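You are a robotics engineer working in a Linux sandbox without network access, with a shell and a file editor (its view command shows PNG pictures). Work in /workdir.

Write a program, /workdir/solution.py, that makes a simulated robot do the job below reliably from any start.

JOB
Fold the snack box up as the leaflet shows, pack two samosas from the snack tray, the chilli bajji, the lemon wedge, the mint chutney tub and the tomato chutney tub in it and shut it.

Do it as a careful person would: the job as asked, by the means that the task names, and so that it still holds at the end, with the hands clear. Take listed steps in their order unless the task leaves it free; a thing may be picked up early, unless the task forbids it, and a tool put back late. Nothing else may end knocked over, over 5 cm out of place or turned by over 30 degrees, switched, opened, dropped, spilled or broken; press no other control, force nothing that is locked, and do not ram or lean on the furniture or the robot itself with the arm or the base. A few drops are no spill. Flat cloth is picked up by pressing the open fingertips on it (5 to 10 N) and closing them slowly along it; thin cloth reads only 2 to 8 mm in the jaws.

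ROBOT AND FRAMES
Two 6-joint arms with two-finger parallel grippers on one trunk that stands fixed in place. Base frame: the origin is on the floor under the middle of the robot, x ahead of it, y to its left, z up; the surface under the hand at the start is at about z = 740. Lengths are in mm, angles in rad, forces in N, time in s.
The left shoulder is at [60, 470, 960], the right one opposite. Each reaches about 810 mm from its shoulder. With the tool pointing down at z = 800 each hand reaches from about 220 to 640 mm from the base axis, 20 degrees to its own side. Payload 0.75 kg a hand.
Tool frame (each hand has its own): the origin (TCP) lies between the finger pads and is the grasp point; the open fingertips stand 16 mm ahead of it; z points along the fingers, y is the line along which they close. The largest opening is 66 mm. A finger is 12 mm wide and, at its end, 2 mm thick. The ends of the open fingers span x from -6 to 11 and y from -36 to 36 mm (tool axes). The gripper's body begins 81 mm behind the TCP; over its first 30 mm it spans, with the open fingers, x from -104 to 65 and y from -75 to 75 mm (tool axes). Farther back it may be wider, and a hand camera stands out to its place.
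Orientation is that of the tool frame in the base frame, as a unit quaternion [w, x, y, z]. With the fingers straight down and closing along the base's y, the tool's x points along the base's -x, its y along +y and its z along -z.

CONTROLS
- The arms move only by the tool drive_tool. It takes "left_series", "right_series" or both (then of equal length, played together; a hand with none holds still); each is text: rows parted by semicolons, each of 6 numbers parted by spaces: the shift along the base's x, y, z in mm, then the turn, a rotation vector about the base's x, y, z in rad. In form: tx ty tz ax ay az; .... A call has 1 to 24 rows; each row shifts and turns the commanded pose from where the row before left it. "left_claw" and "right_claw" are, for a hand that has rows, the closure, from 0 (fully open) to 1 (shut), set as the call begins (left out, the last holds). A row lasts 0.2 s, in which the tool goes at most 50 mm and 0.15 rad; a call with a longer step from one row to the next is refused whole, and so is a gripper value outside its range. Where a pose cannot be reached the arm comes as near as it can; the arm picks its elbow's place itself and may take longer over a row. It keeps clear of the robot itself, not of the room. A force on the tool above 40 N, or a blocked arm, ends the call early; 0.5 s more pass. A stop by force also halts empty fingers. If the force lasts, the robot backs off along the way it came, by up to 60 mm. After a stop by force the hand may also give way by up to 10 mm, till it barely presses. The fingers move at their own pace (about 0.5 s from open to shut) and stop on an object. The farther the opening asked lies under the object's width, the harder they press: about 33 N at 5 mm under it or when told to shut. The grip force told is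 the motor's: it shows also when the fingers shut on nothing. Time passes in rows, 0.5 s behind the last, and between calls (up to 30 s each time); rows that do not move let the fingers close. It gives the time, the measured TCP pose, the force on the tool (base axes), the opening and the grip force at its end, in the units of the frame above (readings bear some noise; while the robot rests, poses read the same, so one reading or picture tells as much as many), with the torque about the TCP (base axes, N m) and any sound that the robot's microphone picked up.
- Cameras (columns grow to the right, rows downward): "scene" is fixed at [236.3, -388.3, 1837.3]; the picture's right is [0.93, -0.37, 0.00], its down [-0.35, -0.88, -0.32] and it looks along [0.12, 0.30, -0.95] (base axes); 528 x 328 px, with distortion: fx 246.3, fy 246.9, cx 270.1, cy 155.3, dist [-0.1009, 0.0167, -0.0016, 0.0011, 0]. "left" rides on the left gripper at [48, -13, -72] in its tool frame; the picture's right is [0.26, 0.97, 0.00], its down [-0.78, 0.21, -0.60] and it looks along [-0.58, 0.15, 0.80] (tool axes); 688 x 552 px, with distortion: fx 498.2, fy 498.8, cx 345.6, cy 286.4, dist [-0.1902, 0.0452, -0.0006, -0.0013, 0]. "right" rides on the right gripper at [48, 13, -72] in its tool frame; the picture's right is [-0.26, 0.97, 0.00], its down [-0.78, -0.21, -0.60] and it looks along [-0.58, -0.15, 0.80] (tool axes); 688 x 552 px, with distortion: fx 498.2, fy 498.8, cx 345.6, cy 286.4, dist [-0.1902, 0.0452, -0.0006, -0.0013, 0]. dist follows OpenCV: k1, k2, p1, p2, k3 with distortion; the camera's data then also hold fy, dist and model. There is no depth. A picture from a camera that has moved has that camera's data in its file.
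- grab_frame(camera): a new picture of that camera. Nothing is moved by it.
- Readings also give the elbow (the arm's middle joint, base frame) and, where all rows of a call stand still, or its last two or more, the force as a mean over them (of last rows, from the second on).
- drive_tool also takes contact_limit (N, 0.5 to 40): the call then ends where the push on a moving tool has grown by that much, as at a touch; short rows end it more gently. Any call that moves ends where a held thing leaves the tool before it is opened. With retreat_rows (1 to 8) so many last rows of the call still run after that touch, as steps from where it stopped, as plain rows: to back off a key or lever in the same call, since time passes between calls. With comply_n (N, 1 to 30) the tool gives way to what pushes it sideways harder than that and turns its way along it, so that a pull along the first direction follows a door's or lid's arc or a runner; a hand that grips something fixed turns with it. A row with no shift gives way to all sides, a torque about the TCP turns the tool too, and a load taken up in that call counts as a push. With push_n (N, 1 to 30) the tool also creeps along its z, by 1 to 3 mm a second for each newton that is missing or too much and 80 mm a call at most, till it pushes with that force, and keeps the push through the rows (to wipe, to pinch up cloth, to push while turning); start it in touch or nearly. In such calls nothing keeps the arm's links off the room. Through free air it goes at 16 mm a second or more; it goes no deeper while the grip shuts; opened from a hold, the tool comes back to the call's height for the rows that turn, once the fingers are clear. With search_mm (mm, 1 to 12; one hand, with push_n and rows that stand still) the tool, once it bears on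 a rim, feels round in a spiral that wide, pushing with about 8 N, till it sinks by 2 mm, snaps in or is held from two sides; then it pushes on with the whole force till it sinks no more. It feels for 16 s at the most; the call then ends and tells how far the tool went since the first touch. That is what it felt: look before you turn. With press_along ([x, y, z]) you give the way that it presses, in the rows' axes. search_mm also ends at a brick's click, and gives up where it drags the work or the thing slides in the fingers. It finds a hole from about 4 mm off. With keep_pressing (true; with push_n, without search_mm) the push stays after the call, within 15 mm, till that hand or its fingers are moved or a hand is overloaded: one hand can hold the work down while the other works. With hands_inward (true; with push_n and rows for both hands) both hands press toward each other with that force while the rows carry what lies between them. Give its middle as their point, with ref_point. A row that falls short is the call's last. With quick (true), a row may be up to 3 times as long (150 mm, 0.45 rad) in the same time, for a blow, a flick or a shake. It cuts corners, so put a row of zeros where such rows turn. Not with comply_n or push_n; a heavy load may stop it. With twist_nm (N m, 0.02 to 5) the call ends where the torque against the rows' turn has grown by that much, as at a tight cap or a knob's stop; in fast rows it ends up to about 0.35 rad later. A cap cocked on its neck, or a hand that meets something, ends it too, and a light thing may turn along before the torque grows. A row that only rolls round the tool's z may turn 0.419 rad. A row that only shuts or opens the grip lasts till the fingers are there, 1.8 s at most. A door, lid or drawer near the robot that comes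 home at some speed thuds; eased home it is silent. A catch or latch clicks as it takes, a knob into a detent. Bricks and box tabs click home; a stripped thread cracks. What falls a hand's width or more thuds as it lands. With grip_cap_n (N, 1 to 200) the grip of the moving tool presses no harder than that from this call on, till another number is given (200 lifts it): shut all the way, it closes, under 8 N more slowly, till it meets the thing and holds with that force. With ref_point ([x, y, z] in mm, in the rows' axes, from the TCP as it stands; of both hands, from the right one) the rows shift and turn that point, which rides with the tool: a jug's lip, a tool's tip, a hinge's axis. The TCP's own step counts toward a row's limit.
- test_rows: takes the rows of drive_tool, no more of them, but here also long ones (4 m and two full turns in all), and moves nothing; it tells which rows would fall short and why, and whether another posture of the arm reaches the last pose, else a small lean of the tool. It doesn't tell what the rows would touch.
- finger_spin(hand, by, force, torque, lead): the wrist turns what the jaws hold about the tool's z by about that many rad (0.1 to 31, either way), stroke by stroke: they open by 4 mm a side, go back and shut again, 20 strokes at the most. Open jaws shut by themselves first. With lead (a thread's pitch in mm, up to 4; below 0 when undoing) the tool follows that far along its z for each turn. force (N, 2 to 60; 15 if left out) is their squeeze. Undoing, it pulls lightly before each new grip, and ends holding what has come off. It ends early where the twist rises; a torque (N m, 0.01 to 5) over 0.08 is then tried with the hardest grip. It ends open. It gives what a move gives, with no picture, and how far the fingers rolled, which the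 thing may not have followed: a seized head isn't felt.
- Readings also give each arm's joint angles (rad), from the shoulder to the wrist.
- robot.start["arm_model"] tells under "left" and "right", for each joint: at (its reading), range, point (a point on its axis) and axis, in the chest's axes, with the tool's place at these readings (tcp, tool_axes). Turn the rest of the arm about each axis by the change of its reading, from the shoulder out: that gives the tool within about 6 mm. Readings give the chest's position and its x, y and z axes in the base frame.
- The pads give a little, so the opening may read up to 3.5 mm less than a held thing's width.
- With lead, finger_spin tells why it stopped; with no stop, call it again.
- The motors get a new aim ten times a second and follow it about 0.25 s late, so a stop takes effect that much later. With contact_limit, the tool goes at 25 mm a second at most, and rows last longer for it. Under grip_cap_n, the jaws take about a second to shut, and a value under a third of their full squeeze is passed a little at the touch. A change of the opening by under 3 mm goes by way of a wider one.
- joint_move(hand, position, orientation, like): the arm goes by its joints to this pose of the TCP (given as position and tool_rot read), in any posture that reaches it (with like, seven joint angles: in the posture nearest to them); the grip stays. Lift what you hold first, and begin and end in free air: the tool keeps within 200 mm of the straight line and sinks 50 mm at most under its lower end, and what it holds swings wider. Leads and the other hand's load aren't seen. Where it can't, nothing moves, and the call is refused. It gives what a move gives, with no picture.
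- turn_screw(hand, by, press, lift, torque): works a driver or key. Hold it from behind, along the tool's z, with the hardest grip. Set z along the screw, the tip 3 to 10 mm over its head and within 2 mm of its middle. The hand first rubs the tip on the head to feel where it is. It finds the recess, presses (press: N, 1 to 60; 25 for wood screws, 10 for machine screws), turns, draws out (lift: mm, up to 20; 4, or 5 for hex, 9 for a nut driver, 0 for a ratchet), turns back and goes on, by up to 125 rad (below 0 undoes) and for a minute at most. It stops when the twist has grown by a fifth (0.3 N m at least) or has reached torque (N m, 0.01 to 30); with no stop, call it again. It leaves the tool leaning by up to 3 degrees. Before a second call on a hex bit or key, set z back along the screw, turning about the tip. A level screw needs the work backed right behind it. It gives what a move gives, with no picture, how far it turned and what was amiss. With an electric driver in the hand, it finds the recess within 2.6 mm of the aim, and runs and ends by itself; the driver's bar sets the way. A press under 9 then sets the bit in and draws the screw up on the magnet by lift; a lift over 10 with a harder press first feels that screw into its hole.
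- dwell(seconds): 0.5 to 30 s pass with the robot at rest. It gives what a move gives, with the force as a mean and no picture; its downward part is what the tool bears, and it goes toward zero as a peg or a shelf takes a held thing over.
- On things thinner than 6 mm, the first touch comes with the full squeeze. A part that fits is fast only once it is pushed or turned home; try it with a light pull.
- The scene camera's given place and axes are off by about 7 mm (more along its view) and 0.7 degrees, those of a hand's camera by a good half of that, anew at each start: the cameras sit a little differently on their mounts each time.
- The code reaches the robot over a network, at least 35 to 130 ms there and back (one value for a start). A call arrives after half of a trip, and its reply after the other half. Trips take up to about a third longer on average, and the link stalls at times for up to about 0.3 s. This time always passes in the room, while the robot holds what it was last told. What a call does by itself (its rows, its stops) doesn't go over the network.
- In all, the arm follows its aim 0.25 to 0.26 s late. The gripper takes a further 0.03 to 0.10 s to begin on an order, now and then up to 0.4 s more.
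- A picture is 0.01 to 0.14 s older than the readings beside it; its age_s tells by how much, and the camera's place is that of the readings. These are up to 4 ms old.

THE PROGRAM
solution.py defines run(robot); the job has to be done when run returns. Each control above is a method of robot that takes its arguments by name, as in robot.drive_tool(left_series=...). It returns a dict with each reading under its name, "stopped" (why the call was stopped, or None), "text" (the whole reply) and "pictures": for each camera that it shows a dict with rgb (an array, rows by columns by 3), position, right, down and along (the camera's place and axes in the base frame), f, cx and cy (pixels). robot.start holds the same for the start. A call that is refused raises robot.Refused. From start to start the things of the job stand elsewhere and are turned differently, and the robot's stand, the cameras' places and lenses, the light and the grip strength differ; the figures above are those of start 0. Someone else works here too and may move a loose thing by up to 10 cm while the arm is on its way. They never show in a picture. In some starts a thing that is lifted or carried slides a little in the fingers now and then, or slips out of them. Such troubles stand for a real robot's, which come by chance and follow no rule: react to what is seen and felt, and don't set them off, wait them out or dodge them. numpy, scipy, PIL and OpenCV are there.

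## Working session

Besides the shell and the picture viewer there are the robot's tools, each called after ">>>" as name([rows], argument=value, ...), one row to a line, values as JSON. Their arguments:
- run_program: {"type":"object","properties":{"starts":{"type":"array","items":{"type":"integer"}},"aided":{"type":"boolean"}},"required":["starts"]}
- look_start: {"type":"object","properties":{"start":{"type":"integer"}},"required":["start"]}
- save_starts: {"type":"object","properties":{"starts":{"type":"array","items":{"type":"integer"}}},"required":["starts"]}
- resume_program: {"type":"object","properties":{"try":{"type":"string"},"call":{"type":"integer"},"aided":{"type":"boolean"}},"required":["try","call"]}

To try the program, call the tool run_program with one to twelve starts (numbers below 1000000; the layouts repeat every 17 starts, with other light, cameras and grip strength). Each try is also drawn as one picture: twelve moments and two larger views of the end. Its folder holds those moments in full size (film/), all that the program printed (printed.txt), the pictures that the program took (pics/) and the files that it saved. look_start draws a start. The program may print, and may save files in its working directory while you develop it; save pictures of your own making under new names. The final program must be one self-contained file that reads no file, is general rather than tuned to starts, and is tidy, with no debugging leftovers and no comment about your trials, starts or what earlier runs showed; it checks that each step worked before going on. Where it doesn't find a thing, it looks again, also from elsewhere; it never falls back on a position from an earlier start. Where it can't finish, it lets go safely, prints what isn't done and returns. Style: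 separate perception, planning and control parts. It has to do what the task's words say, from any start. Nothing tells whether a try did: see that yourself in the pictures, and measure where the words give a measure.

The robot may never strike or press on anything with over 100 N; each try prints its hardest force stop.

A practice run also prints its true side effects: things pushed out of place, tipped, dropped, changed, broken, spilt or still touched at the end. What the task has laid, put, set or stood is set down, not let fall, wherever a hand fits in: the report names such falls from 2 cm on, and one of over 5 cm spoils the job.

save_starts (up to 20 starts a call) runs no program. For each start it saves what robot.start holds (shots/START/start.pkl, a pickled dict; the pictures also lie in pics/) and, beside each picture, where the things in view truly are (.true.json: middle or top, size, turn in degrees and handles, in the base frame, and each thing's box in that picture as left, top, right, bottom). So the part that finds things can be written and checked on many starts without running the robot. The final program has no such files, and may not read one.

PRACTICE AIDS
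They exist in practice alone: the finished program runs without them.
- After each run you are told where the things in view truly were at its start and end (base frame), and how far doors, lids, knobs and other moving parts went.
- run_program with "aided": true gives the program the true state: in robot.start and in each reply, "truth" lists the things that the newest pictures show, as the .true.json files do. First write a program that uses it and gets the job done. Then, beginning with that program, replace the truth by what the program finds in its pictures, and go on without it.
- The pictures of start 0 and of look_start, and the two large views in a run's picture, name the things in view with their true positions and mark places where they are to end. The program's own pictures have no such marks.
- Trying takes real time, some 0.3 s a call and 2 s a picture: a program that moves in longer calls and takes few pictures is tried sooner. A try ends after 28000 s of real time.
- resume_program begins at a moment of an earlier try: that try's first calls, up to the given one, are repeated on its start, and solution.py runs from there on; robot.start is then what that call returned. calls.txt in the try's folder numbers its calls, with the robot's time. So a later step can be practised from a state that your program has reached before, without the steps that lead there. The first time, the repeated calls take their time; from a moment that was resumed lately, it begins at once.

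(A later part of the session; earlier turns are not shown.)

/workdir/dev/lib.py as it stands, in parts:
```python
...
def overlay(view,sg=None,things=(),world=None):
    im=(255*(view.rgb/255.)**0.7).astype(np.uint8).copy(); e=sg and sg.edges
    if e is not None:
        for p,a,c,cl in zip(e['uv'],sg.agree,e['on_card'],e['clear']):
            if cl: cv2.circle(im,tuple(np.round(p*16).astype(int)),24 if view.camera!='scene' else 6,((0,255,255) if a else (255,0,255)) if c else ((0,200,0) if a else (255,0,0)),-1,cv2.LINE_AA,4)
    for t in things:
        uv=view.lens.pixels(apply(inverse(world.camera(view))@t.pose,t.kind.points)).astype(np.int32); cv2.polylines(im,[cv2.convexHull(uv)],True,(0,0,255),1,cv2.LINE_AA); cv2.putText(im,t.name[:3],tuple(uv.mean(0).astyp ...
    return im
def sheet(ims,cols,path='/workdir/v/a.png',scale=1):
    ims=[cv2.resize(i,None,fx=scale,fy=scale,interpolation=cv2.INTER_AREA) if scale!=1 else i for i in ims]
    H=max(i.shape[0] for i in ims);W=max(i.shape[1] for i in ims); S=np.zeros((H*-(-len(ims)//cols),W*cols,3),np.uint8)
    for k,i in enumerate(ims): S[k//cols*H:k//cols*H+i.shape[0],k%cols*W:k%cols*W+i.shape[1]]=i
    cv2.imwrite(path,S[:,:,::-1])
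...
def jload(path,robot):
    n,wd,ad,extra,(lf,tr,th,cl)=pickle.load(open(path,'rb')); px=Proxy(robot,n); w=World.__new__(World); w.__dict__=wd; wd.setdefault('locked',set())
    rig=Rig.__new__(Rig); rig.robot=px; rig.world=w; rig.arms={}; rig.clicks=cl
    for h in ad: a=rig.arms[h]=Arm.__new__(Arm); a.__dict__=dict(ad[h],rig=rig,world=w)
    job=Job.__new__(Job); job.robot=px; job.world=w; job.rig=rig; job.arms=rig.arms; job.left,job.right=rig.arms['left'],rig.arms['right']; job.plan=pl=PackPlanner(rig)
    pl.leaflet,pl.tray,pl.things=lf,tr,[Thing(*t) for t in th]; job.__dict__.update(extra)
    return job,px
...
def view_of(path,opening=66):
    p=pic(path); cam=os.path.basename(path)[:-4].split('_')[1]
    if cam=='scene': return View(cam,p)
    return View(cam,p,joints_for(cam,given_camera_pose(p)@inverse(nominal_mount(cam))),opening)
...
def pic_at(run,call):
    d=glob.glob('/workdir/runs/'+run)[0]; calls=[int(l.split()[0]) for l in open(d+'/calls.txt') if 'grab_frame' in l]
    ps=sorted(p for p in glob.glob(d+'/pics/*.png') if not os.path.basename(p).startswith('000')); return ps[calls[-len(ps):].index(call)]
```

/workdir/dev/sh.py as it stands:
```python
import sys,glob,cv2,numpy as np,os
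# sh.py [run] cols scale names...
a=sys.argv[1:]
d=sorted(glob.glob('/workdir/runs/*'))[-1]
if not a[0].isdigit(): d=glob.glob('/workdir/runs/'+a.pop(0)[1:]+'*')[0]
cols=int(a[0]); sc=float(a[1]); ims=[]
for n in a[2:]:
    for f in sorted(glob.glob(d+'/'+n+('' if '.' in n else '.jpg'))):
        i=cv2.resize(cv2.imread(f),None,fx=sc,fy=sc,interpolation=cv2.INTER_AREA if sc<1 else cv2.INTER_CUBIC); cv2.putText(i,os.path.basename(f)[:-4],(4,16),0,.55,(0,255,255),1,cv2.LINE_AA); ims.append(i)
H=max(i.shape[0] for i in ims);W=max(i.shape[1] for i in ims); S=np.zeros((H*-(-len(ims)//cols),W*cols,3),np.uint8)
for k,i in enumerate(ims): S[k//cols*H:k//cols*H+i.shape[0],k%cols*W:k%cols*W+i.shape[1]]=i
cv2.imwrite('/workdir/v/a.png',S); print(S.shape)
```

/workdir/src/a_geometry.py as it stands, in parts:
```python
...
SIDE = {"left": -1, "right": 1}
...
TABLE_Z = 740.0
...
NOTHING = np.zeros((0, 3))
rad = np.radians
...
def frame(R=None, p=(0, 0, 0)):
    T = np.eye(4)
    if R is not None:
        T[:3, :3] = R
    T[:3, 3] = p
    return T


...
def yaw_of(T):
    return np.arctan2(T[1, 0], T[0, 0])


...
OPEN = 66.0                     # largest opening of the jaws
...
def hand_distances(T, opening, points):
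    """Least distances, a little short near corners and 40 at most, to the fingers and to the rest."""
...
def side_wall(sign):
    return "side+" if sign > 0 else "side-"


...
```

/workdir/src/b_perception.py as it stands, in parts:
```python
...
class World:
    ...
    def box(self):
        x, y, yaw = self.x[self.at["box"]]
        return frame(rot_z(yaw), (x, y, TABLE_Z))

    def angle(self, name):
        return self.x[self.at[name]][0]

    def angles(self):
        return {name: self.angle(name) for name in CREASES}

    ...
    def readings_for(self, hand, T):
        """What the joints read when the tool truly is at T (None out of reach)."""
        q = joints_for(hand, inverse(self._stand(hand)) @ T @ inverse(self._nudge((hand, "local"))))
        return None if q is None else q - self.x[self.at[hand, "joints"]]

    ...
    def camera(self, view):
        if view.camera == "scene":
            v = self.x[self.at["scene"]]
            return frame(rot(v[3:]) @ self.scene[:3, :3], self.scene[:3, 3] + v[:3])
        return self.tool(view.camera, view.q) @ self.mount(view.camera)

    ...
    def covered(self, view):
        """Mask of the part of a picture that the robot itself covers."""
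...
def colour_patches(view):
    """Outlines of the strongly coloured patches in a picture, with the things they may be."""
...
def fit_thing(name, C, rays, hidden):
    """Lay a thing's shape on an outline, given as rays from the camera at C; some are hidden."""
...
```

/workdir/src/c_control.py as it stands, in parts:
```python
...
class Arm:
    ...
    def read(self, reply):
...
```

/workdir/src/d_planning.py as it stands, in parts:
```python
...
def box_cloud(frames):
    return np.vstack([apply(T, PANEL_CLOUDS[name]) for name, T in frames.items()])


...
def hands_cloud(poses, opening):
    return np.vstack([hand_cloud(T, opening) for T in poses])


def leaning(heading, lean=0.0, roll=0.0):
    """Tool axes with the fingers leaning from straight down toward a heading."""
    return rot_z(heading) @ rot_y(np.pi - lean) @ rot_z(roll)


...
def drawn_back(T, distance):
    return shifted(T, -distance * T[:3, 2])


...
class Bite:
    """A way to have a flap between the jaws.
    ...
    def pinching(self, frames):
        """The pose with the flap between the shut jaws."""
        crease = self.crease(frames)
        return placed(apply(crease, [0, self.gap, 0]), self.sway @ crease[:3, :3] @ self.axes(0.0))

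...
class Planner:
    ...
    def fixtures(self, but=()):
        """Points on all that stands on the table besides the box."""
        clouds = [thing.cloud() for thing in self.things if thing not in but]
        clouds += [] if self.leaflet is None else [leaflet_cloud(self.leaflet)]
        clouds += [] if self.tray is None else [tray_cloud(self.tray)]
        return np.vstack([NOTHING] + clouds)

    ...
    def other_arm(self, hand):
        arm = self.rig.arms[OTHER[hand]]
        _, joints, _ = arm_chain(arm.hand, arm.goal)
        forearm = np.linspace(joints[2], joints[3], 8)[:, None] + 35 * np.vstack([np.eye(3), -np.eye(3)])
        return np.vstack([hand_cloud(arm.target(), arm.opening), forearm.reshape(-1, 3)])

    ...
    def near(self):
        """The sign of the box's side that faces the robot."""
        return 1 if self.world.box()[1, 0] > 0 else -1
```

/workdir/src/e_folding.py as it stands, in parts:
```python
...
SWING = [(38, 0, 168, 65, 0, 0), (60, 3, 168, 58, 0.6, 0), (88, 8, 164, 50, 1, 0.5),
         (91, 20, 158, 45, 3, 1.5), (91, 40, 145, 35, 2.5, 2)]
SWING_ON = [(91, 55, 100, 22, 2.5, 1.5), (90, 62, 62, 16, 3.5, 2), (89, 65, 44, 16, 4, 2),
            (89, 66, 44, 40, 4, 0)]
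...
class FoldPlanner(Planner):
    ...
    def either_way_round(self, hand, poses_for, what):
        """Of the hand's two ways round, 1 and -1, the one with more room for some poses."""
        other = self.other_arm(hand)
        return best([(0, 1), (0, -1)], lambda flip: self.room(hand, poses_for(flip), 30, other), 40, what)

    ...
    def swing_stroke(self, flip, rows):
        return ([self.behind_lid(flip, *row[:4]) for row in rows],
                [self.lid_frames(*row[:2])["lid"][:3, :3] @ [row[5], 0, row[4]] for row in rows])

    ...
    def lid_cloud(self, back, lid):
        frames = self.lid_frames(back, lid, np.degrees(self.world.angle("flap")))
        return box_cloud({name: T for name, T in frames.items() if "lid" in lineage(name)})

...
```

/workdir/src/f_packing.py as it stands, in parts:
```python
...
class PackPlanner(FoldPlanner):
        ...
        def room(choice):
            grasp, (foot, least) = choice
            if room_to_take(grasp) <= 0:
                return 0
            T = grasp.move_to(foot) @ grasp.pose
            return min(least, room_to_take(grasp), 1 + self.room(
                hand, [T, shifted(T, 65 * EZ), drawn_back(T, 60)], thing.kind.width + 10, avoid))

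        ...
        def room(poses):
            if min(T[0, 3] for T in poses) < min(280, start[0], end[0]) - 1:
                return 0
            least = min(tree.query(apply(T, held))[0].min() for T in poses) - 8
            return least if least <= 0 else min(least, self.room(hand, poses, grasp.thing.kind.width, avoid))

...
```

```bash
cd /workdir; sed -n 1,26p src/b_perception.py; sed -n 545,624p src/b_perception.py; python dev/sh.py r066_start23 2 0.7 017 023; cp v/a.png v/b.png; python dev/sh.py r066_start30 2 0.7 016 020; python -c "
import cv2,numpy as np
cv2.imwrite('v/a.png',np.vstack([cv2.imread('v/b.png'),cv2.imread('v/a.png')]))"
```

```text
# ======================================================================================
# Perception
# ======================================================================================

class View:
    """One picture, with the maps that the fits use."""

    def __init__(self, camera, picture, q=None, opening=OPEN):
        self.camera, self.q, self.opening = camera, q, opening
        self.lens = Lens(picture)
        self.rgb = np.asarray(picture["rgb"])
        smooth = cv2.GaussianBlur(self.rgb.astype(np.float32), (0, 0), 0.8)
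        self.smooth = smooth
        self.tan = np.log((smooth[..., 0] + 25) / (smooth[..., 2] + 25))
        self.light = np.log(smooth.mean(2) + 25)
        size = 3 if camera == "scene" else 9
        dark = (smooth.max(2) < 62) & (self.tan < 0.3)
        dark = cv2.morphologyEx(dark.astype(np.uint8), cv2.MORPH_OPEN, np.ones((size, size)))
        self.hidden = cv2.dilate(dark, np.ones((size + 2, size + 2)))


def sample(image, pixels, order=1):
    return map_coordinates(image, [pixels[..., 1], pixels[..., 0]], order=order, mode="nearest")


    return best_match(evidence, X, Y, rad(np.arange(0, 180, 3)), draw, half)[1]


def things_coloured(red, yellow):
    """The things that have a colour, given as log red/green and log green/blue over the table's."""
    if red < -0.25:
        return [MINT]
    if red > 0.75:
        return [TOMATO]
    if red + yellow < 0.52 or red > 0.42:
        return []
    return [LEMON] if red < 0.17 + 0.03 * yellow else [SAMOSA, BAJJI]


def colour_patches(view):
    """Outlines of the strongly coloured patches in a picture, with the things they may be."""
    log = np.log(view.smooth + 12)
    red, yellow = log[..., 0] - log[..., 1], log[..., 1] - log[..., 2]
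    grey = (view.hidden == 0) & (red + yellow < 0.35)
    if grey.mean() > 0.03:
        red, yellow = red - np.median(red[grey]), yellow - np.median(yellow[grey])
    masks = [(red < -0.1) & (yellow > 0.25), red > 0.45, red > 0.7]
    masks += [(abs(red - 0.28) < 0.27) & (red + yellow > least) for least in (0.33, 0.5, 0.68, 0.82)]
    for mask in masks:
        mask = cv2.morphologyEx(mask.astype(np.uint8), cv2.MORPH_OPEN, np.ones((3, 3)))
        _, labels = cv2.connectedComponents(mask)
        for outline in cv2.findContours(mask, cv2.RETR_EXTERNAL, cv2.CHAIN_APPROX_NONE)[0]:
            if len(outline) > 40:
                patch = labels == labels[outline[0, 0, 1], outline[0, 0, 0]]
                yield things_coloured(np.median(red[patch]), np.median(yellow[patch])), outline[:, 0]


def fit_thing(name, C, rays, hidden):
    """Lay a thing's shape on an outline, given as rays from the camera at C; some are hidden."""
    kind, foot = KINDS[name], TABLE_Z + (0 if KINDS[name] is TUB else 3.5)
    sight = unit(rays.mean(0))
    if sight[2] > -0.4:
        return None
    distance = (foot + 12 - C[2, 3]) / sight[2]
    middle, facing = C[:3, 3] + sight * distance, oriented(sight, EY)

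    def reach(directions):
        local = directions @ facing
        return distance * (local[:, :2] / local[:, 2:]) @ COMPASS.T

    extent = reach(rays)
    shown = extent[~hidden].max(0, initial=-1e3) > extent.max(0) - 0.3
    shown &= extent[hidden].max(0, initial=-1e3) < extent.max(0) - 1.5
    if shown.mean() < 0.5 or not 14 < extent.max() < 62:
        return None

    def pose(v):
        return frame(rot_z(v[2]), (v[0], v[1], foot))

    def misses(v):
        miss = reach(apply(pose(v), kind.points) - C[:3, 3]).max(0) + v[3] - extent.max(0)
        return np.r_[np.where(shown, miss, np.minimum(miss, 0)), 2 * v[3]]

    yaws = np.arange(0, 2 * np.pi / kind.ways, 0.26) if kind.ways else [0.0]
    first = sorted((vec(*middle[:2], yaw, 0) for yaw in yaws), key=lambda v: misses(v).std())[:3]
    fit = min((least_squares(misses, v, x_scale=[1, 1, 0.03, 1], diff_step=1e-4, max_nfev=12)
               for v in first), key=lambda f: f.cost)
    return Thing(name, pose(fit.x), np.sqrt(2 * fit.cost / shown.sum()), shown.mean())


def find_things(world, view):
    """The food and the tubs that a hand's picture shows."""
    C = world.camera(view)
    blocked = cv2.dilate(world.covered(view), np.ones((5, 5)))
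    blocked[:3] = blocked[-3:] = blocked[:, :3] = blocked[:, -3:] = 1
    fits = []
    for names, outline in colour_patches(view):
        rays, hidden = view.lens.rays(outline) @ C[:3, :3].T, blocked[outline[:, 1], outline[:, 0]] > 0
        fits += [fit_thing(name, C, rays, hidden) for name in names]
    things = []
    for thing in sorted(filter(None, fits), key=lambda t: (t.misfit + 0.3) / t.whole ** 2):
        if thing.misfit < 2.0 * thing.whole and all(thing.distance(t) > 24 for t in things):
            things.append(thing)
    return things
(386, 964, 3)
(386, 964, 3)
```

View /workdir/v/a.png

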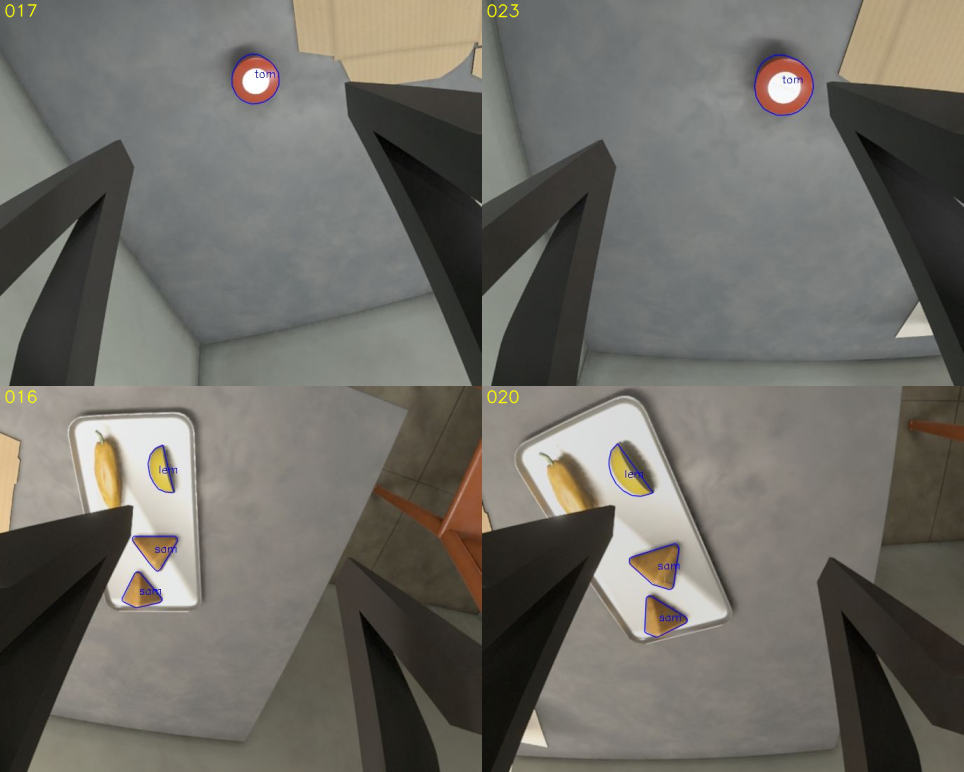

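```bash
cd /workdir; cat > dev/q7.py <<'E'
exec(open('/workdir/dev/lib.py').read())
class R: start={}; Refused=KeyError
os.chdir('/tmp')
def show(run,call):
    job,px=jload('/workdir/runs/%s/s01.pkl'%run,R()); v=view_of(pic_at(run,call)); w=job.world
    C=w.camera(v); blocked = cv2.dilate(w.covered(v), np.ones((5, 5)))
    blocked[:3] = blocked[-3:] = blocked[:, :3] = blocked[:, -3:] = 1
    im=overlay(v)
    log = np.log(v.smooth + 12); red, yellow = log[..., 0] - log[..., 1], log[..., 1] - log[..., 2]
    grey = (v.hidden == 0) & (red + yellow < 0.35); print(run,call,'grey',np.median(red[grey]).round(2),np.median(yellow[grey]).round(2))
    red=red-np.median(red[grey]); yellow=yellow-np.median(yellow[grey])
    for names,o in colour_patches(v):
        m=cv2.fillPoly(np.zeros(red.shape,np.uint8),[o],1)>0
        if m.sum()>9000: continue
        rays, hidden = v.lens.rays(o) @ C[:3, :3].T, blocked[o[:, 1], o[:, 0]] > 0
        f=[fit_thing(n,C,rays,hidden) for n in names]
        print('  ',o.mean(0).round(),m.sum(),'r%.2f y%.2f'%(np.median(red[m]),np.median(yellow[m])),[(t.name[:3],round(t.misfit,1),round(t.whole,2)) if t else None for t in f])
        cv2.polylines(im,[o],True,(0,0,255),1)
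    return im
if __name__=='__main__':
    sheet([show(sys.argv[1],int(c)) for c in sys.argv[2:]],2)
E
python dev/q7.py 066_start30 16 | head -40; grep grab runs/066_start30/calls.txt | sed -n 9,14p; python - <<'E'
import json,glob
for k in (6,):
    for cam in ('scene',):
        for t in json.load(open(f'/workdir/shots/{k}/pics/000_{cam}.true.json'))['things']:
            if 'tub' in t['name']: print(t)
E
```

```text
066_start30 16 grey 0.04 0.07
   [202. 295.] 1705 r0.32 y0.55 [('sam', np.float64(1.2), np.float64(1.0)), ('chi', np.float64(8.2), np.float64(1.0))]
   [223. 232.] 1910 r0.33 y0.63 [('sam', np.float64(0.5), np.float64(0.67)), ('chi', np.float64(7.6), np.float64(0.67))]
   [620. 228.] 898 r0.36 y0.26 [None, None]
   [586. 165.] 490 r0.37 y0.26 [('sam', np.float64(14.8), np.float64(1.0)), ('chi', np.float64(5.5), np.float64(1.0))]
   [659. 133.] 119 r0.32 y0.28 [('sam', np.float64(7.1), np.float64(1.0)), ('chi', np.float64(9.8), np.float64(1.0))]
   [659. 152.] 634 r0.43 y0.20 []
   [674. 100.] 89 r0.34 y0.28 [None, None]
   [230. 121.] 1449 r0.12 y0.89 [('lem', np.float64(0.6), np.float64(1.0))]
   [155. 125.] 3047 r0.22 y0.65 [('sam', np.float64(10.6), np.float64(0.54)), ('chi', np.float64(1.5), np.float64(0.54))]
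   [ 10. 138.] 2989 r0.16 y0.28 []
   [201. 295.] 1585 r0.33 y0.57 [('sam', np.float64(1.4), np.float64(1.0)), ('chi', np.float64(8.1), np.float64(1.0))]
   [223. 231.] 1789 r0.34 y0.63 [('sam', np.float64(0.8), np.float64(0.67)), ('chi', np.float64(7.5), np.float64(0.67))]
   [566. 157.] 90 r0.44 y0.33 []
   [677. 114.] 218 r0.46 y0.21 []
   [230. 121.] 1261 r0.12 y0.96 [('lem', np.float64(0.8), np.float64(1.0))]
   [155. 126.] 2752 r0.23 y0.68 [('sam', np.float64(11.0), np.float64(0.58)), ('chi', np.float64(1.0), np.float64(0.58))]
   [201. 295.] 1388 r0.33 y0.60 [('sam', np.float64(1.9), np.float64(1.0)), ('chi', np.float64(7.8), np.float64(1.0))]
   [222. 232.] 1627 r0.34 y0.65 [('sam', np.float64(1.1), np.float64(0.71)), ('chi', np.float64(7.6), np.float64(0.71))]
   [229. 121.] 1094 r0.12 y1.01 [('lem', np.float64(1.1), np.float64(1.0))]
   [154. 126.] 2546 r0.23 y0.70 [('sam', np.float64(10.9), np.float64(0.58)), ('chi', np.float64(1.0), np.float64(0.58))]
   [198. 294.] 1026 r0.34 y0.64 [('sam', np.float64(3.8), np.float64(1.0)), ('chi', np.float64(6.5), np.float64(1.0))]
   [222. 232.] 1469 r0.34 y0.65 [('sam', np.float64(1.3), np.float64(1.0)), ('chi', np.float64(9.6), np.float64(1.0))]
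   [229. 122.] 959 r0.13 y1.04 [('lem', np.float64(1.2), np.float64(1.0))]
   [154. 127.] 2388 r0.23 y0.72 [('sam', np.float64(9.4), np.float64(0.54)), ('chi', np.float64(0.6), np.float64(0.54))]
14 18.6 s grab_frame
16 22.9 s grab_frame
17 23.4 s grab_frame
20 27.1 s grab_frame
23 31.4 s grab_frame
26 35.9 s grab_frame
{'name': 'mint chutney tub', 'centre': [263.0, -388.0, 755.0], 'size': [50.0, 50.0, 31.0], 'yaw': -67.0, 'tilt': 0, 'foot_top_z': [740.0, 771.0], 'box': [354, 80, 368, 96]}
{'name': 'tomato chutney tub', 'centre': [377.0, -389.0, 755.0], 'size': [50.0, 50.0, 31.0], 'yaw': -102.0, 'tilt': 0, 'foot_top_z': [740.0, 771.0], 'box': [333, 59, 347, 73]}
```

```bash
cd /workdir; cat src/d_planning.py | sed -n 60,315p; python dev/sh.py r066_start23 4 0.45 029 035 041 047 053 059 065; cp v/a.png v/b.png; python dev/sh.py r066_start30 4 0.45 026 032 038 043 044 049 050 055 056 061 062; python -c "
import cv2,numpy as np
cv2.imwrite('v/a.png',np.vstack([cv2.imread('v/b.png'),cv2.imread('v/a.png')]))"
```

```text
    return shifted(T, -distance * T[:3, 2])


def crease_frame(frames, name, along=0.0):
    """A frame on a panel's crease: x along it, y out along the panel, z the way it folds."""
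    panel = PANELS[name]
    return frames[name] @ frame(np.array([panel.axis, panel.out, EZ]).T,
                                panel.pivot + panel.axis * along)


def width_of(name, along):
    """How far a panel reaches from a point on its crease."""
    panel = PANELS[name]
    out = np.arange(0.1, 200, 0.2)
    line = panel.pivot + panel.axis * along + out[:, None] * panel.out
    return out[inside_polygon(line[:, :2], panel.outline)].max()


def kept_angle(deepest):
    """The angle that a crease springs back to after a fold this deep was held a while."""
    return max(0.0, min(deepest - rad(17), 0.63 * deepest - rad(5)))


def crease_moment(angle, kept):
    """The moment, in N mm, that a long crease takes on the way up from where it rests."""
    most = np.interp(angle, rad([17, 36, 60, 90]), [520, 380, 240, 170])
    return most * np.clip((angle - kept) / (rad(17) + 0.55 * kept), 0, 1)


class Bite:
    """A way to have a flap between the jaws.

    The leading finger's tip bears on the flap near its crease and the trailing finger on its
    free edge, so that turning the hand bends the crease without pushing the box away.
    """

    def __init__(self, name, along, lead, slant, flip, gap=8.0, sway=np.eye(3)):
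        self.name, self.along, self.lead, self.slant, self.flip = name, along, lead, slant, flip
        self.sway = sway                # a small lean of the hand that a pinch at the tips allows
        self.width, self.gap = width_of(name, along), gap
        self.opening = ((self.width - gap) * np.sin(lead - TAPER) + CARD * np.cos(lead))

    def crease(self, frames):
        return crease_frame(frames, self.name, self.along)

    def axes(self, lead, slant=None):
        across = vec(0, -np.sin(lead), np.cos(lead))
        return (rot(across * (self.slant if slant is None else slant))
                @ oriented(-vec(0, np.cos(lead), np.sin(lead)), across * self.flip))

    def trailing_tip(self, opening):
        return TIP - [0, self.flip * opening / 2, 0]

    def holding(self, frames, opening=None, clear=0.0):
        """The pose with the flap in the jaws; if they are wider, the trailing finger stays."""
        R = self.axes(self.lead)
        tip = vec(0, self.gap, CARD / 2) - self.flip * R[:, 1] * (self.opening + clear)
        return self.crease(frames) @ placed(tip, R, self.trailing_tip(opening or self.opening))

    def pinching(self, frames):
        """The pose with the flap between the shut jaws."""
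        crease = self.crease(frames)
        return placed(apply(crease, [0, self.gap, 0]), self.sway @ crease[:3, :3] @ self.axes(0.0))

    def pushing(self, frames, lead, overlap, clear=0.0):
        """The pose in which the open jaws' trailing finger bears on the flap from outside."""
        slope = max(0.0, lead - TAPER)
        R = self.axes(lead)
        tip = vec(0, self.width - overlap * np.cos(slope), -CARD / 2 - overlap * np.sin(slope))
        return self.crease(frames) @ placed(tip - self.flip * R[:, 1] * clear, R,
                                            self.trailing_tip(OPEN))


def closest(cloud, points):
    return cKDTree(cloud).query(points)[0].min(initial=np.inf)


def best(choices, room, enough, what):
    """Of (cost, choice) pairs, the choice that has most room, up to enough, for its cost."""
    top, chosen = 0.0, None
    for cost, choice in sorted(choices, key=lambda pair: pair[0]):
        if enough / (1 + cost) <= top:
            break
        score = min(room(choice), enough) / (1 + cost)
        if score > top:
            top, chosen = score, choice
            note = score * (1 + cost), cost  # trace
    if chosen is None:
        raise Trouble("found no way to " + what)
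    trace("best", what, "room %.0f cost %.2f" % note)
    return chosen


class Planner:
    """Judges poses and finds ways between them."""

    def __init__(self, rig):
        self.rig, self.world = rig, rig.world
        self.leaflet = self.tray = None
        self.things = []                            # the food and the tubs

    def fixtures(self, but=()):
        """Points on all that stands on the table besides the box."""
        clouds = [thing.cloud() for thing in self.things if thing not in but]
        clouds += [] if self.leaflet is None else [leaflet_cloud(self.leaflet)]
        clouds += [] if self.tray is None else [tray_cloud(self.tray)]
        return np.vstack([NOTHING] + clouds)

    def standing_card(self, above=10.0):
        card = box_cloud(self.world.frames())
        return card[card[:, 2] > TABLE_Z + above]

    def other_arm(self, hand):
        arm = self.rig.arms[OTHER[hand]]
        _, joints, _ = arm_chain(arm.hand, arm.goal)
        forearm = np.linspace(joints[2], joints[3], 8)[:, None] + 35 * np.vstack([np.eye(3), -np.eye(3)])
        return np.vstack([hand_cloud(arm.target(), arm.opening), forearm.reshape(-1, 3)])

    def everything(self, hand, but=()):
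        return np.vstack([box_cloud(self.world.frames()), self.fixtures(but), self.other_arm(hand)])

    def box_way(self, *values):
        """A vector given in the box's axes."""
        return self.world.box()[:3, :3] @ values

    def room(self, hand, poses, opening, avoid=NOTHING, touch=NOTHING):
        """The least room, in mm, along these poses: to the joints' limits and to things.

        The whole hand has to keep off the points in avoid, all but the fingers off those in touch.
        """
        least, before = 60.0, None
        for T in poses:
            q = self.world.readings_for(hand, T)
            if q is None or (before is not None and abs(q - before).max() > 1.6):
                return -100.0
            before = q
            least = min(least, 120 * np.minimum(q - Q_LOW, Q_HIGH - q).min(),
                        2 * body_clearance(forward(hand, q), opening),
                        apply(T, np.vstack(PALM))[:, 2].min() - TABLE_Z)
            if least < -10:
                break
            least = min(least, *hand_distances(T, opening, avoid), 2 * hand_distances(T, opening, touch)[1])
        return least

    # ---- ways through free air -------------------------------------------------------

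    def _raised(self, hand, T, height):
        inward = unit((shoulder(hand) - T[:3, 3]) * [1, 1, 0])
        for share in (0, 0.4, 0.8, 1.3):
            q = self.world.readings_for(hand, shifted(T, height * (EZ + share * inward)))
            if q is not None and (q > Q_LOW).all() and (q < Q_HIGH).all():
                return q
        return None

    def _exits(self, hand, T):
        """Ways out from a pose, back along the fingers and up: their lengths and stations."""
        yield 0, []
        for back, height in ((0, 50), (0, 110), (70, 0), (0, 180), (70, 130), (0, 260)):
            stations = [self._raised(hand, drawn_back(T, back), h) for h in sorted({0, height})
                        if h or back]
            if all(q is not None for q in stations):
                yield back + height, stations

    def route(self, arm, T, opening):
        """Joint stations that take the hand to a pose through free air."""
        hand, points = arm.hand, self.everything(arm.hand)
        end = self.world.readings_for(hand, T)
        if end is None:
            raise Trouble("a pose is out of the %s arm's reach" % hand)

        def clearance(q):
            pose = self.world.tool(hand, q)
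            return min(min(*hand_distances(pose, w, points),
                           apply(pose, hand_corners(w))[:, 2].min() - TABLE_Z,
                           3 * body_clearance(forward(hand, q), w)) for w in {arm.opening, opening})

        def spare(stations, to_beat):
            path = np.vstack([np.linspace(a, b, int(abs(b - a).max() / 0.06) + 2)[1:]
                              for a, b in zip([arm.goal] + stations, stations)])
            off = [abs(path - q).max(1) * 60 + gap - 2 for q, gap in ends]
            least = np.inf
            for q, a, b in zip(path, *off):
                least = min(least, clearance(q) - min(20, a, b))
                if least < to_beat:
                    break
            return least

        ends = [(q, clearance(q)) for q in (arm.goal, end)]
        top = (-np.inf, None)
        for (_, out), (_, back) in sorted(product(self._exits(hand, arm.target()), self._exits(hand, T)),
                                          key=lambda pair: pair[0][0] + pair[1][0]):
            stations = out + back[::-1] + [end]
            top = max(top, (spare(stations, top[0]), stations), key=lambda pair: pair[0])
            if top[0] >= 0:
                break
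        if top[0] < -14:
            raise Trouble("found no free way for the %s hand" % hand)
        return top[1]

    # ---- looking and holding ---------------------------------------------------------

    def view(self, hand, point, bearing, height):
        """A pose, fingers about down, from which the camera sees a point toward a bearing."""
        mount, points = self.world.mount(hand), self.everything(hand)

        def choices():
            for turn, lean, higher in product(rad([0, 15, -15, 30, -30, 50, -50]),
                                              rad([0, 15, -15, 30]), (0, 60)):
                R = leaning(bearing + turn + SIDE[hand] * 0.26, lean)
                sight = R @ mount[:3, :3] @ unit([0, -0.15, 1])
                eye = point + sight * (height + higher) / sight[2]
                yield abs(turn) + abs(lean) + higher / 100, placed(eye, R, mount[:3, 3])

        return best(choices(), lambda T: self.room(hand, [T], OPEN, points) - 10, 15, "look at the work")

    def press(self, hand, spots, avoid=NOTHING, move=np.eye(4), height=CARD):
        """A pose with the shut fingers on one of some spots of the card, which may then move."""
        avoid = np.vstack([avoid, self.fixtures(), self.standing_card(height + 7), self.other_arm(hand)])

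        def choices():
            for rank, spot in enumerate(spots):
                point = apply(self.world.box(), np.r_[spot, height + 1])
                for turn, lean, roll in product(rad([0, 25, -25, 45, -45]), rad([15, 23, 31, 39]),
                                                rad(range(-135, 181, 45))):
                    yield (0.13 * rank + 0.45 * lean + 0.045 * abs(roll) + 0.02 * abs(turn),
                           placed(point, leaning(bearing_of(hand, point) + turn, lean, roll)))

        return best(choices(), lambda T: self.room(hand, [T, move @ T], 0, avoid) - 4, 20,
                    "hold the box down")

    def wall_pinch(self, hand, places, depth, avoid=NOTHING, move=np.eye(4)):
        """Poses that pinch the near wall at one of some places: as it stands, and held upright."""
        sign, frames = self.near(), self.world.frames()
        stances = [self.world.frames(**{side_wall(sign): angle})
                   for angle in (max(self.world.angle(side_wall(sign)), rad(83)), rad(92))]
        card, fixed = box_cloud(frames), np.vstack([self.fixtures(), self.other_arm(hand)])
        walls = box_cloud({name: T for name, T in frames.items() if name not in ("floor", side_wall(sign))})
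        walls = walls[walls[:, 2] > TABLE_Z + 12]

        def choices():
            for (rank, x), slant, flip in product(enumerate(places), rad(range(-40, 41, 10)), (1, -1)):
                bite = Bite(side_wall(sign), x * sign, 0.0, slant, flip, depth)
                yield 0.12 * rank + 0.4 * slant ** 2, [bite.pinching(frames) for frames in stances]

        def room(poses):
            first, held = poses
            way_in = [drawn_back(first, 45), first]
            return min(self.room(hand, way_in, 20, fixed, card),
                       2.5 * min(min(hand_distances(T, 20, walls)) for T in way_in),
                       self.room(hand, [held, drawn_back(held, 45), move @ held], 10, np.vstack([fixed, avoid])))

        return best(choices(), room, 26, "take hold of the box")

    def near(self):
        """The sign of the box's side that faces the robot."""
        return 1 if self.world.box()[1, 0] > 0 else -1
(496, 1240, 3)
(496, 1240, 3)
```

View /workdir/v/a.png

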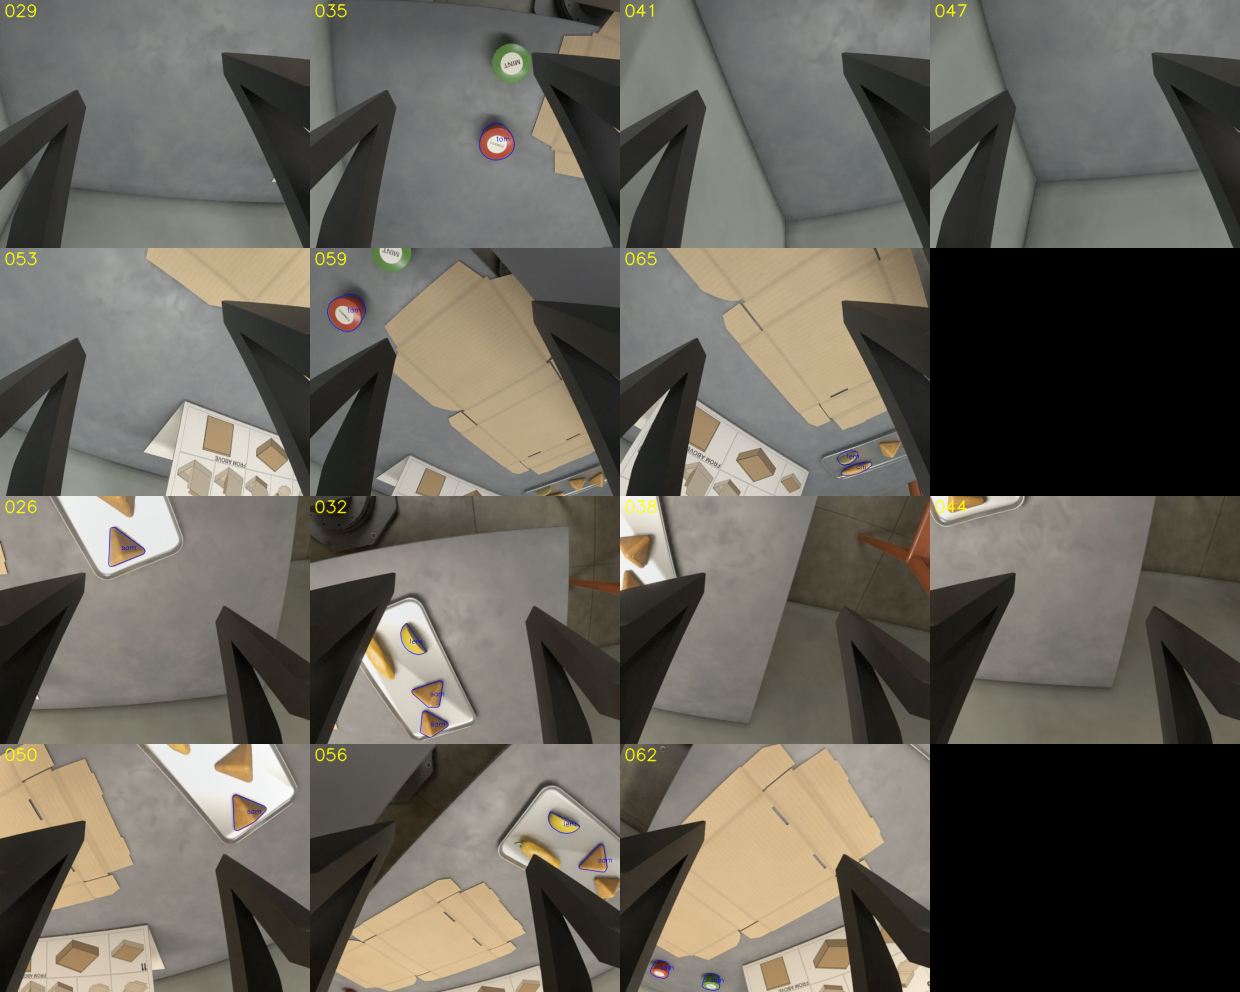

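```bash
cd /workdir; cat > dev/q8.py <<'E'
exec(open('/workdir/dev/lib.py').read())
class R: start={}; Refused=KeyError
os.chdir('/tmp')
for run in sys.argv[1:]:
    job,px=jload('/workdir/runs/066_start%s/s17.pkl'%run,R()); plan=self=job.plan; w=job.world
    for h,a in job.arms.items(): a.goal=a.q=w.readings_for(h,frame(leaning(0.0), (320, -400 * SIDE[h], 1000)))
    flip = plan.either_way_round("right", lambda f: plan.swing_stroke(f, SWING + SWING_ON)[0], "swing the lid")
    poses, forces = plan.swing_stroke(flip, SWING)
    av={'hand':hands_cloud(poses, OPEN),**{lid:plan.lid_cloud(91, lid) for lid in (20, 30, 42)}}
    print(run,w.box()[:2,3],np.degrees(yaw_of(w.box())),{k:round(np.degrees(v)) for k,v in w.angles().items()})
    sign, frames = self.near(), self.world.frames()
    stances = [self.world.frames(**{side_wall(sign): angle}) for angle in (max(self.world.angle(side_wall(sign)), rad(83)), rad(92))]
    card, fixed = box_cloud(frames), np.vstack([self.fixtures(), self.other_arm('left')])
    walls = box_cloud({name: T for name, T in frames.items() if name not in ("floor", side_wall(sign))}); walls = walls[walls[:, 2] > TABLE_Z + 12]
    out=[]
    for x,slant,fl,depth in product((30,40,50,60),range(-40,41,10),(1,-1),(30,)):
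        first,held=[Bite(side_wall(sign), x * sign, 0.0, rad(slant), fl, depth).pinching(f) for f in stances]; way=[drawn_back(first,45),first]
        r=[self.room('left',way,20),self.room('left', way, 20, fixed),self.room('left', way, 20, NOTHING,card),2.5 * min(min(hand_distances(T, 20, walls)) for T in way)]+[self.room('left', [held, drawn_back(held, 45)], 10, a) for a in av.values()]
        out.append((min(r),x,slant,fl,np.round(r)))
    for o in sorted(out,key=lambda o:-o[0])[:4]: print('  ',o)
E
python dev/q8.py 33 24 25; cat src/f_packing.py | sed -n 1,136p
```

```text
33 [376.3  19.7] 88.57229374625885 {'front': 100, 'top': -82, 'inner': 158, 'back': 32, 'lid': 9, 'flap': 56, 'side+': 89, 'front ear+': 77, 'back ear+': 89, 'wing+': 102, 'side-': 89, 'front ear-': 78, 'back ear-': 86, 'wing-': 98}
   (np.float64(-9.470876593203698), 50, -40, -1, array([23., 23., 23., -9., 29., 29., 29., 15.]))
   (np.float64(-10.668216442892229), 40, -40, -1, array([ 22.,  22.,  19., -11.,  27.,  27.,  27.,   7.]))
   (np.float64(-10.908007780355417), 60, -30, -1, array([ 13.,  13.,  13., -11.,  22.,  22.,  22.,   5.]))
   (np.float64(-10.922765921885592), 60, -40, 1, array([ 23.,  23.,  23., -11.,  29.,  29.,  12.,  -8.]))
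24 [386.4  16.6] 87.72790612847878 {'front': 91, 'top': 87, 'inner': 88, 'back': 31, 'lid': 7, 'flap': 56, 'side+': 88, 'front ear+': 96, 'back ear+': 89, 'wing+': 97, 'side-': 90, 'front ear-': 94, 'back ear-': 87, 'wing-': 92}
   (np.float64(6.369185530007087), 40, -40, -1, array([21., 21., 21., 12., 28., 28., 28.,  6.]))
   (np.float64(1.7606196552585573), 60, -30, -1, array([14., 14., 14.,  2., 23., 23., 23.,  5.]))
   (np.float64(-0.6852959127587832), 50, -40, -1, array([23., 20., 23., -1., 29., 29., 29., 14.]))
   (np.float64(-1.2912589011826867), 30, -40, -1, array([20., 20., 19., 23., 27., 27., 26., -1.]))
25 [391.7  47.1] 78.63613997843207 {'front': 91, 'top': 88, 'inner': 87, 'back': 39, 'lid': 0, 'flap': 56, 'side+': 88, 'front ear+': 95, 'back ear+': 87, 'wing+': 99, 'side-': 89, 'front ear-': 94, 'back ear-': 84, 'wing-': 95}
   (np.float64(6.613709150703983), 40, -40, -1, array([34., 27., 25., 12., 37., 37., 34.,  7.]))
   (np.float64(1.7203982749204205), 60, -30, -1, array([25., 25., 25.,  2., 34., 34., 34.,  5.]))
   (np.float64(-0.6502416431843328), 50, -40, -1, array([35., 29., 35., -1., 37., 37., 37., 14.]))
   (np.float64(-1.046735280485791), 30, -40, -1, array([33., 25., 19., 23., 37., 37., 27., -1.]))


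# Where each thing goes on the box's floor: x, y, and the direction in which the jaws close.
SLOTS_IN_BOX = [(SAMOSA, 45, -34, 90), (SAMOSA, 45, 34, 90), (BAJJI, -5, -29, 0), (LEMON, -5, 54, 0),
                (MINT, -56, -35, 90), (TOMATO, -56, 35, 90)]
FLOOR_LOW, FLOOR_HIGH = vec(-88, -87), vec(78, 87)      # what the ears, wings and flap leave free


class Grasp:
    """A hand's pose on a thing, and the frame on the thing's foot whose y the jaws close along."""

    def __init__(self, thing, turn, lean, tilt, flip):
        kind = thing.kind
        self.thing, self.opening = thing, min(OPEN, kind.width + 16)
        self.foot = thing.pose @ frame(rot_z(turn)) @ frame(p=kind.grip * [1, 1, 0])
        T = self.foot @ placed(kind.grip * EZ, rot(EX * tilt) @ rot_y(lean) @ oriented(-EZ, flip * EY))
        tips = FINGER[:4] + [0, self.opening / 2, 0]
        lowest = apply(T, np.vstack([tips, tips * [1, -1, 1]]))[:, 2].min()
        self.pose = drawn_back(T, (lowest - self.foot[2, 3] - kind.low) / T[2, 2])

    def eyeing(self):
        """A pose on the way down from which the camera sees the thing between the fingers."""
        return self.pose @ frame(p=(40, 0, -110))

    def move_to(self, foot):
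        return foot @ inverse(self.foot)


class PackPlanner(FoldPlanner):
    """How to pick things up, carry them and set them down."""

    def on_free_table(self, point):
        behind, aside, _ = apply(inverse(self.leaflet), point)
        return 190 < point[0] < 900 and abs(point[1]) < 750 and (behind < 0 or abs(aside) > LEAFLET[1] / 2)

    def floor_margin(self, cloud):
        flat = apply(inverse(self.world.box()), cloud)[:, :2]
        return np.minimum(flat - FLOOR_LOW, FLOOR_HIGH - flat).min()

    def in_box(self, thing):
        return self.floor_margin(thing.cloud()) > -6

    def within_walls(self, foot):
        return self.floor_margin(foot[None, :3, 3]) > 0

    def slots(self, x, y, closing):
        """Places on the box's floor, with costs that grow away from the one meant."""
        steps = (0, 5, -5, 12, -12, 25, -25, 50, -50, 90, -90)
        for dx, dy, turn, half in product(steps, steps, (0, 20, -20, 45, -45, 90), (0, 180)):
            if abs(x + dx) < 70 and abs(y + dy) < 70:
                yield (np.hypot(dx, dy) / 20 + abs(turn) / 25,
                       self.world.box() @ frame(rot_z(rad(closing - 90 + turn + half)), (x + dx, y + dy, CARD)))

    def places_aside(self, thing, needed):
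        """Places on the table near a thing, well off some points and the lane behind the box."""
        lane = np.mgrid[290:480:20, -440:0:20, :1].reshape(3, -1).T
        taken = cKDTree(np.vstack([needed, lane, self.fixtures([thing])])[:, :2])
        for dx, dy in product(range(-240, 241, 30), repeat=2):
            x, y = thing.place()[:2] + [dx, dy]
            if 320 < x < 560 and abs(y) < 580 and taken.query([x, y])[0] > 60:
                yield from ((np.hypot(dx, dy) / 100, on_table(x, y, turn)) for turn in rad(range(0, 360, 60)))

    def places_nearer(self, hand, thing):
        """Places for a thing that lies far out: on what it lies on now, but in easier reach."""
        def rim_margin(point):
            return (TRAY[:2] / 2 - abs(apply(inverse(self.tray), point)[:2])).min()

        outward = rot_z(bearing_of(hand, thing.place()))
        for nearer, aside, turn in product(range(50, 191, 20), range(-80, 81, 20), rad([0, 180])):
            point = thing.place() + outward @ [-nearer, aside, 0]
            if rim_margin(point) > 34 if rim_margin(thing.place()) > 0 else rim_margin(point) < -45:
                yield (abs(nearer - 110) + abs(aside)) / 150, frame(outward @ rot_z(turn), point)

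    def _grasps(self, thing, like):
        ways = thing.kind.ways
        turns = np.arange(ways) * 2 * np.pi / ways if ways == 3 else [0.0] if ways else rad(range(0, 180, 30))
        for turn, lean, tilt, flip in product(turns, rad([0, 12, -12, 22, -22, 30, -30, 38, -38, 44, -44]),
                                              rad([0, 8, -8]), (1, -1)):
            grasp = Grasp(thing, turn, lean, tilt, flip)
            change = 0 if like is None else min(0.4, np.linalg.norm(step_between(like, grasp.pose)[1]))
            yield lean ** 2 * 2 + abs(tilt) * 6 + change, grasp

    def choose_grasp(self, hand, thing, places, like=None):
        """A grasp with room for the fingers, and the place (of some) to set the thing down with it."""
        avoid, own = np.vstack([self.fixtures([thing]), self.standing_card()]), thing.cloud()
        tree, grasps = cKDTree(avoid), list(self._grasps(thing, like))

        def room_for_thing(grasp, foot):
            cloud = apply(grasp.move_to(foot), own)
            least = self.floor_margin(cloud) + 4 if self.within_walls(foot) else 60
            return least if least <= 0 else min(least, tree.query(cloud)[0].min())

        @cache
        def room_to_take(grasp):
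            return 3 + self.room(hand, [grasp.eyeing(), drawn_back(grasp.pose, 30), grasp.pose,
                                        shifted(grasp.pose, 70 * EZ)], grasp.opening, avoid, own)

        def room(choice):
            grasp, (foot, least) = choice
            if room_to_take(grasp) <= 0:
                return 0
            T = grasp.move_to(foot) @ grasp.pose
            return min(least, room_to_take(grasp), 1 + self.room(
                hand, [T, shifted(T, 65 * EZ), drawn_back(T, 60)], thing.kind.width + 10, avoid))

        free = [(cost, (foot, room_for_thing(grasps[0][1], foot))) for cost, foot in places]
        free = sorted((one for one in free if one[1][1] > 2), key=lambda one: one[0])[:200]
        grasp, (foot, _) = best(((a + b, (grasp, place)) for a, grasp in grasps for b, place in free), room, 7,
                                "move the " + thing.name)
        return grasp, foot

    def carry_path(self, hand, grasp, foot):
        """Poses that take a held thing to a place, level and no higher than need be."""
        move = grasp.move_to(foot)
        start, end = grasp.pose[:3, 3], (move @ grasp.pose)[:3, 3]
        avoid = self.everything(hand, [grasp.thing])
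        tree, held = cKDTree(avoid), apply(inverse(grasp.pose), grasp.thing.cloud())
        across, length = np.cross(EZ, unit((end - start) * [1, 1, 0])), np.linalg.norm(end - start)

        def path(height, rise, aside, turn):
            return [frame(rot_z(turn * u) @ grasp.pose[:3, :3],
                          start + (end - start) * u + across * aside * np.sin(np.pi * u)
                          + min(height, 45 + rise * length * u, 72 + 0.9 * length * (1 - u)) * EZ)
                    for u in np.linspace(0, 1, 21)]

        def room(poses):
            if min(T[0, 3] for T in poses) < min(280, start[0], end[0]) - 1:
                return 0
            least = min(tree.query(apply(T, held))[0].min() for T in poses) - 8
            return least if least <= 0 else min(least, self.room(hand, poses, grasp.thing.kind.width, avoid))

        turns = yaw_of(move) - vec(0, 2 * np.pi * np.sign(yaw_of(move)))
        return best(((height / 70 + abs(aside) / 150 + abs(turn) / 3, path(height, rise, aside, turn))
                     for height, rise, aside, turn in
                     product((45, 78, 110, 160, 220), (10, 1), (0, 80, -80, 150, -150), turns)),
                    room, 12, "carry the " + grasp.thing.name)
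```

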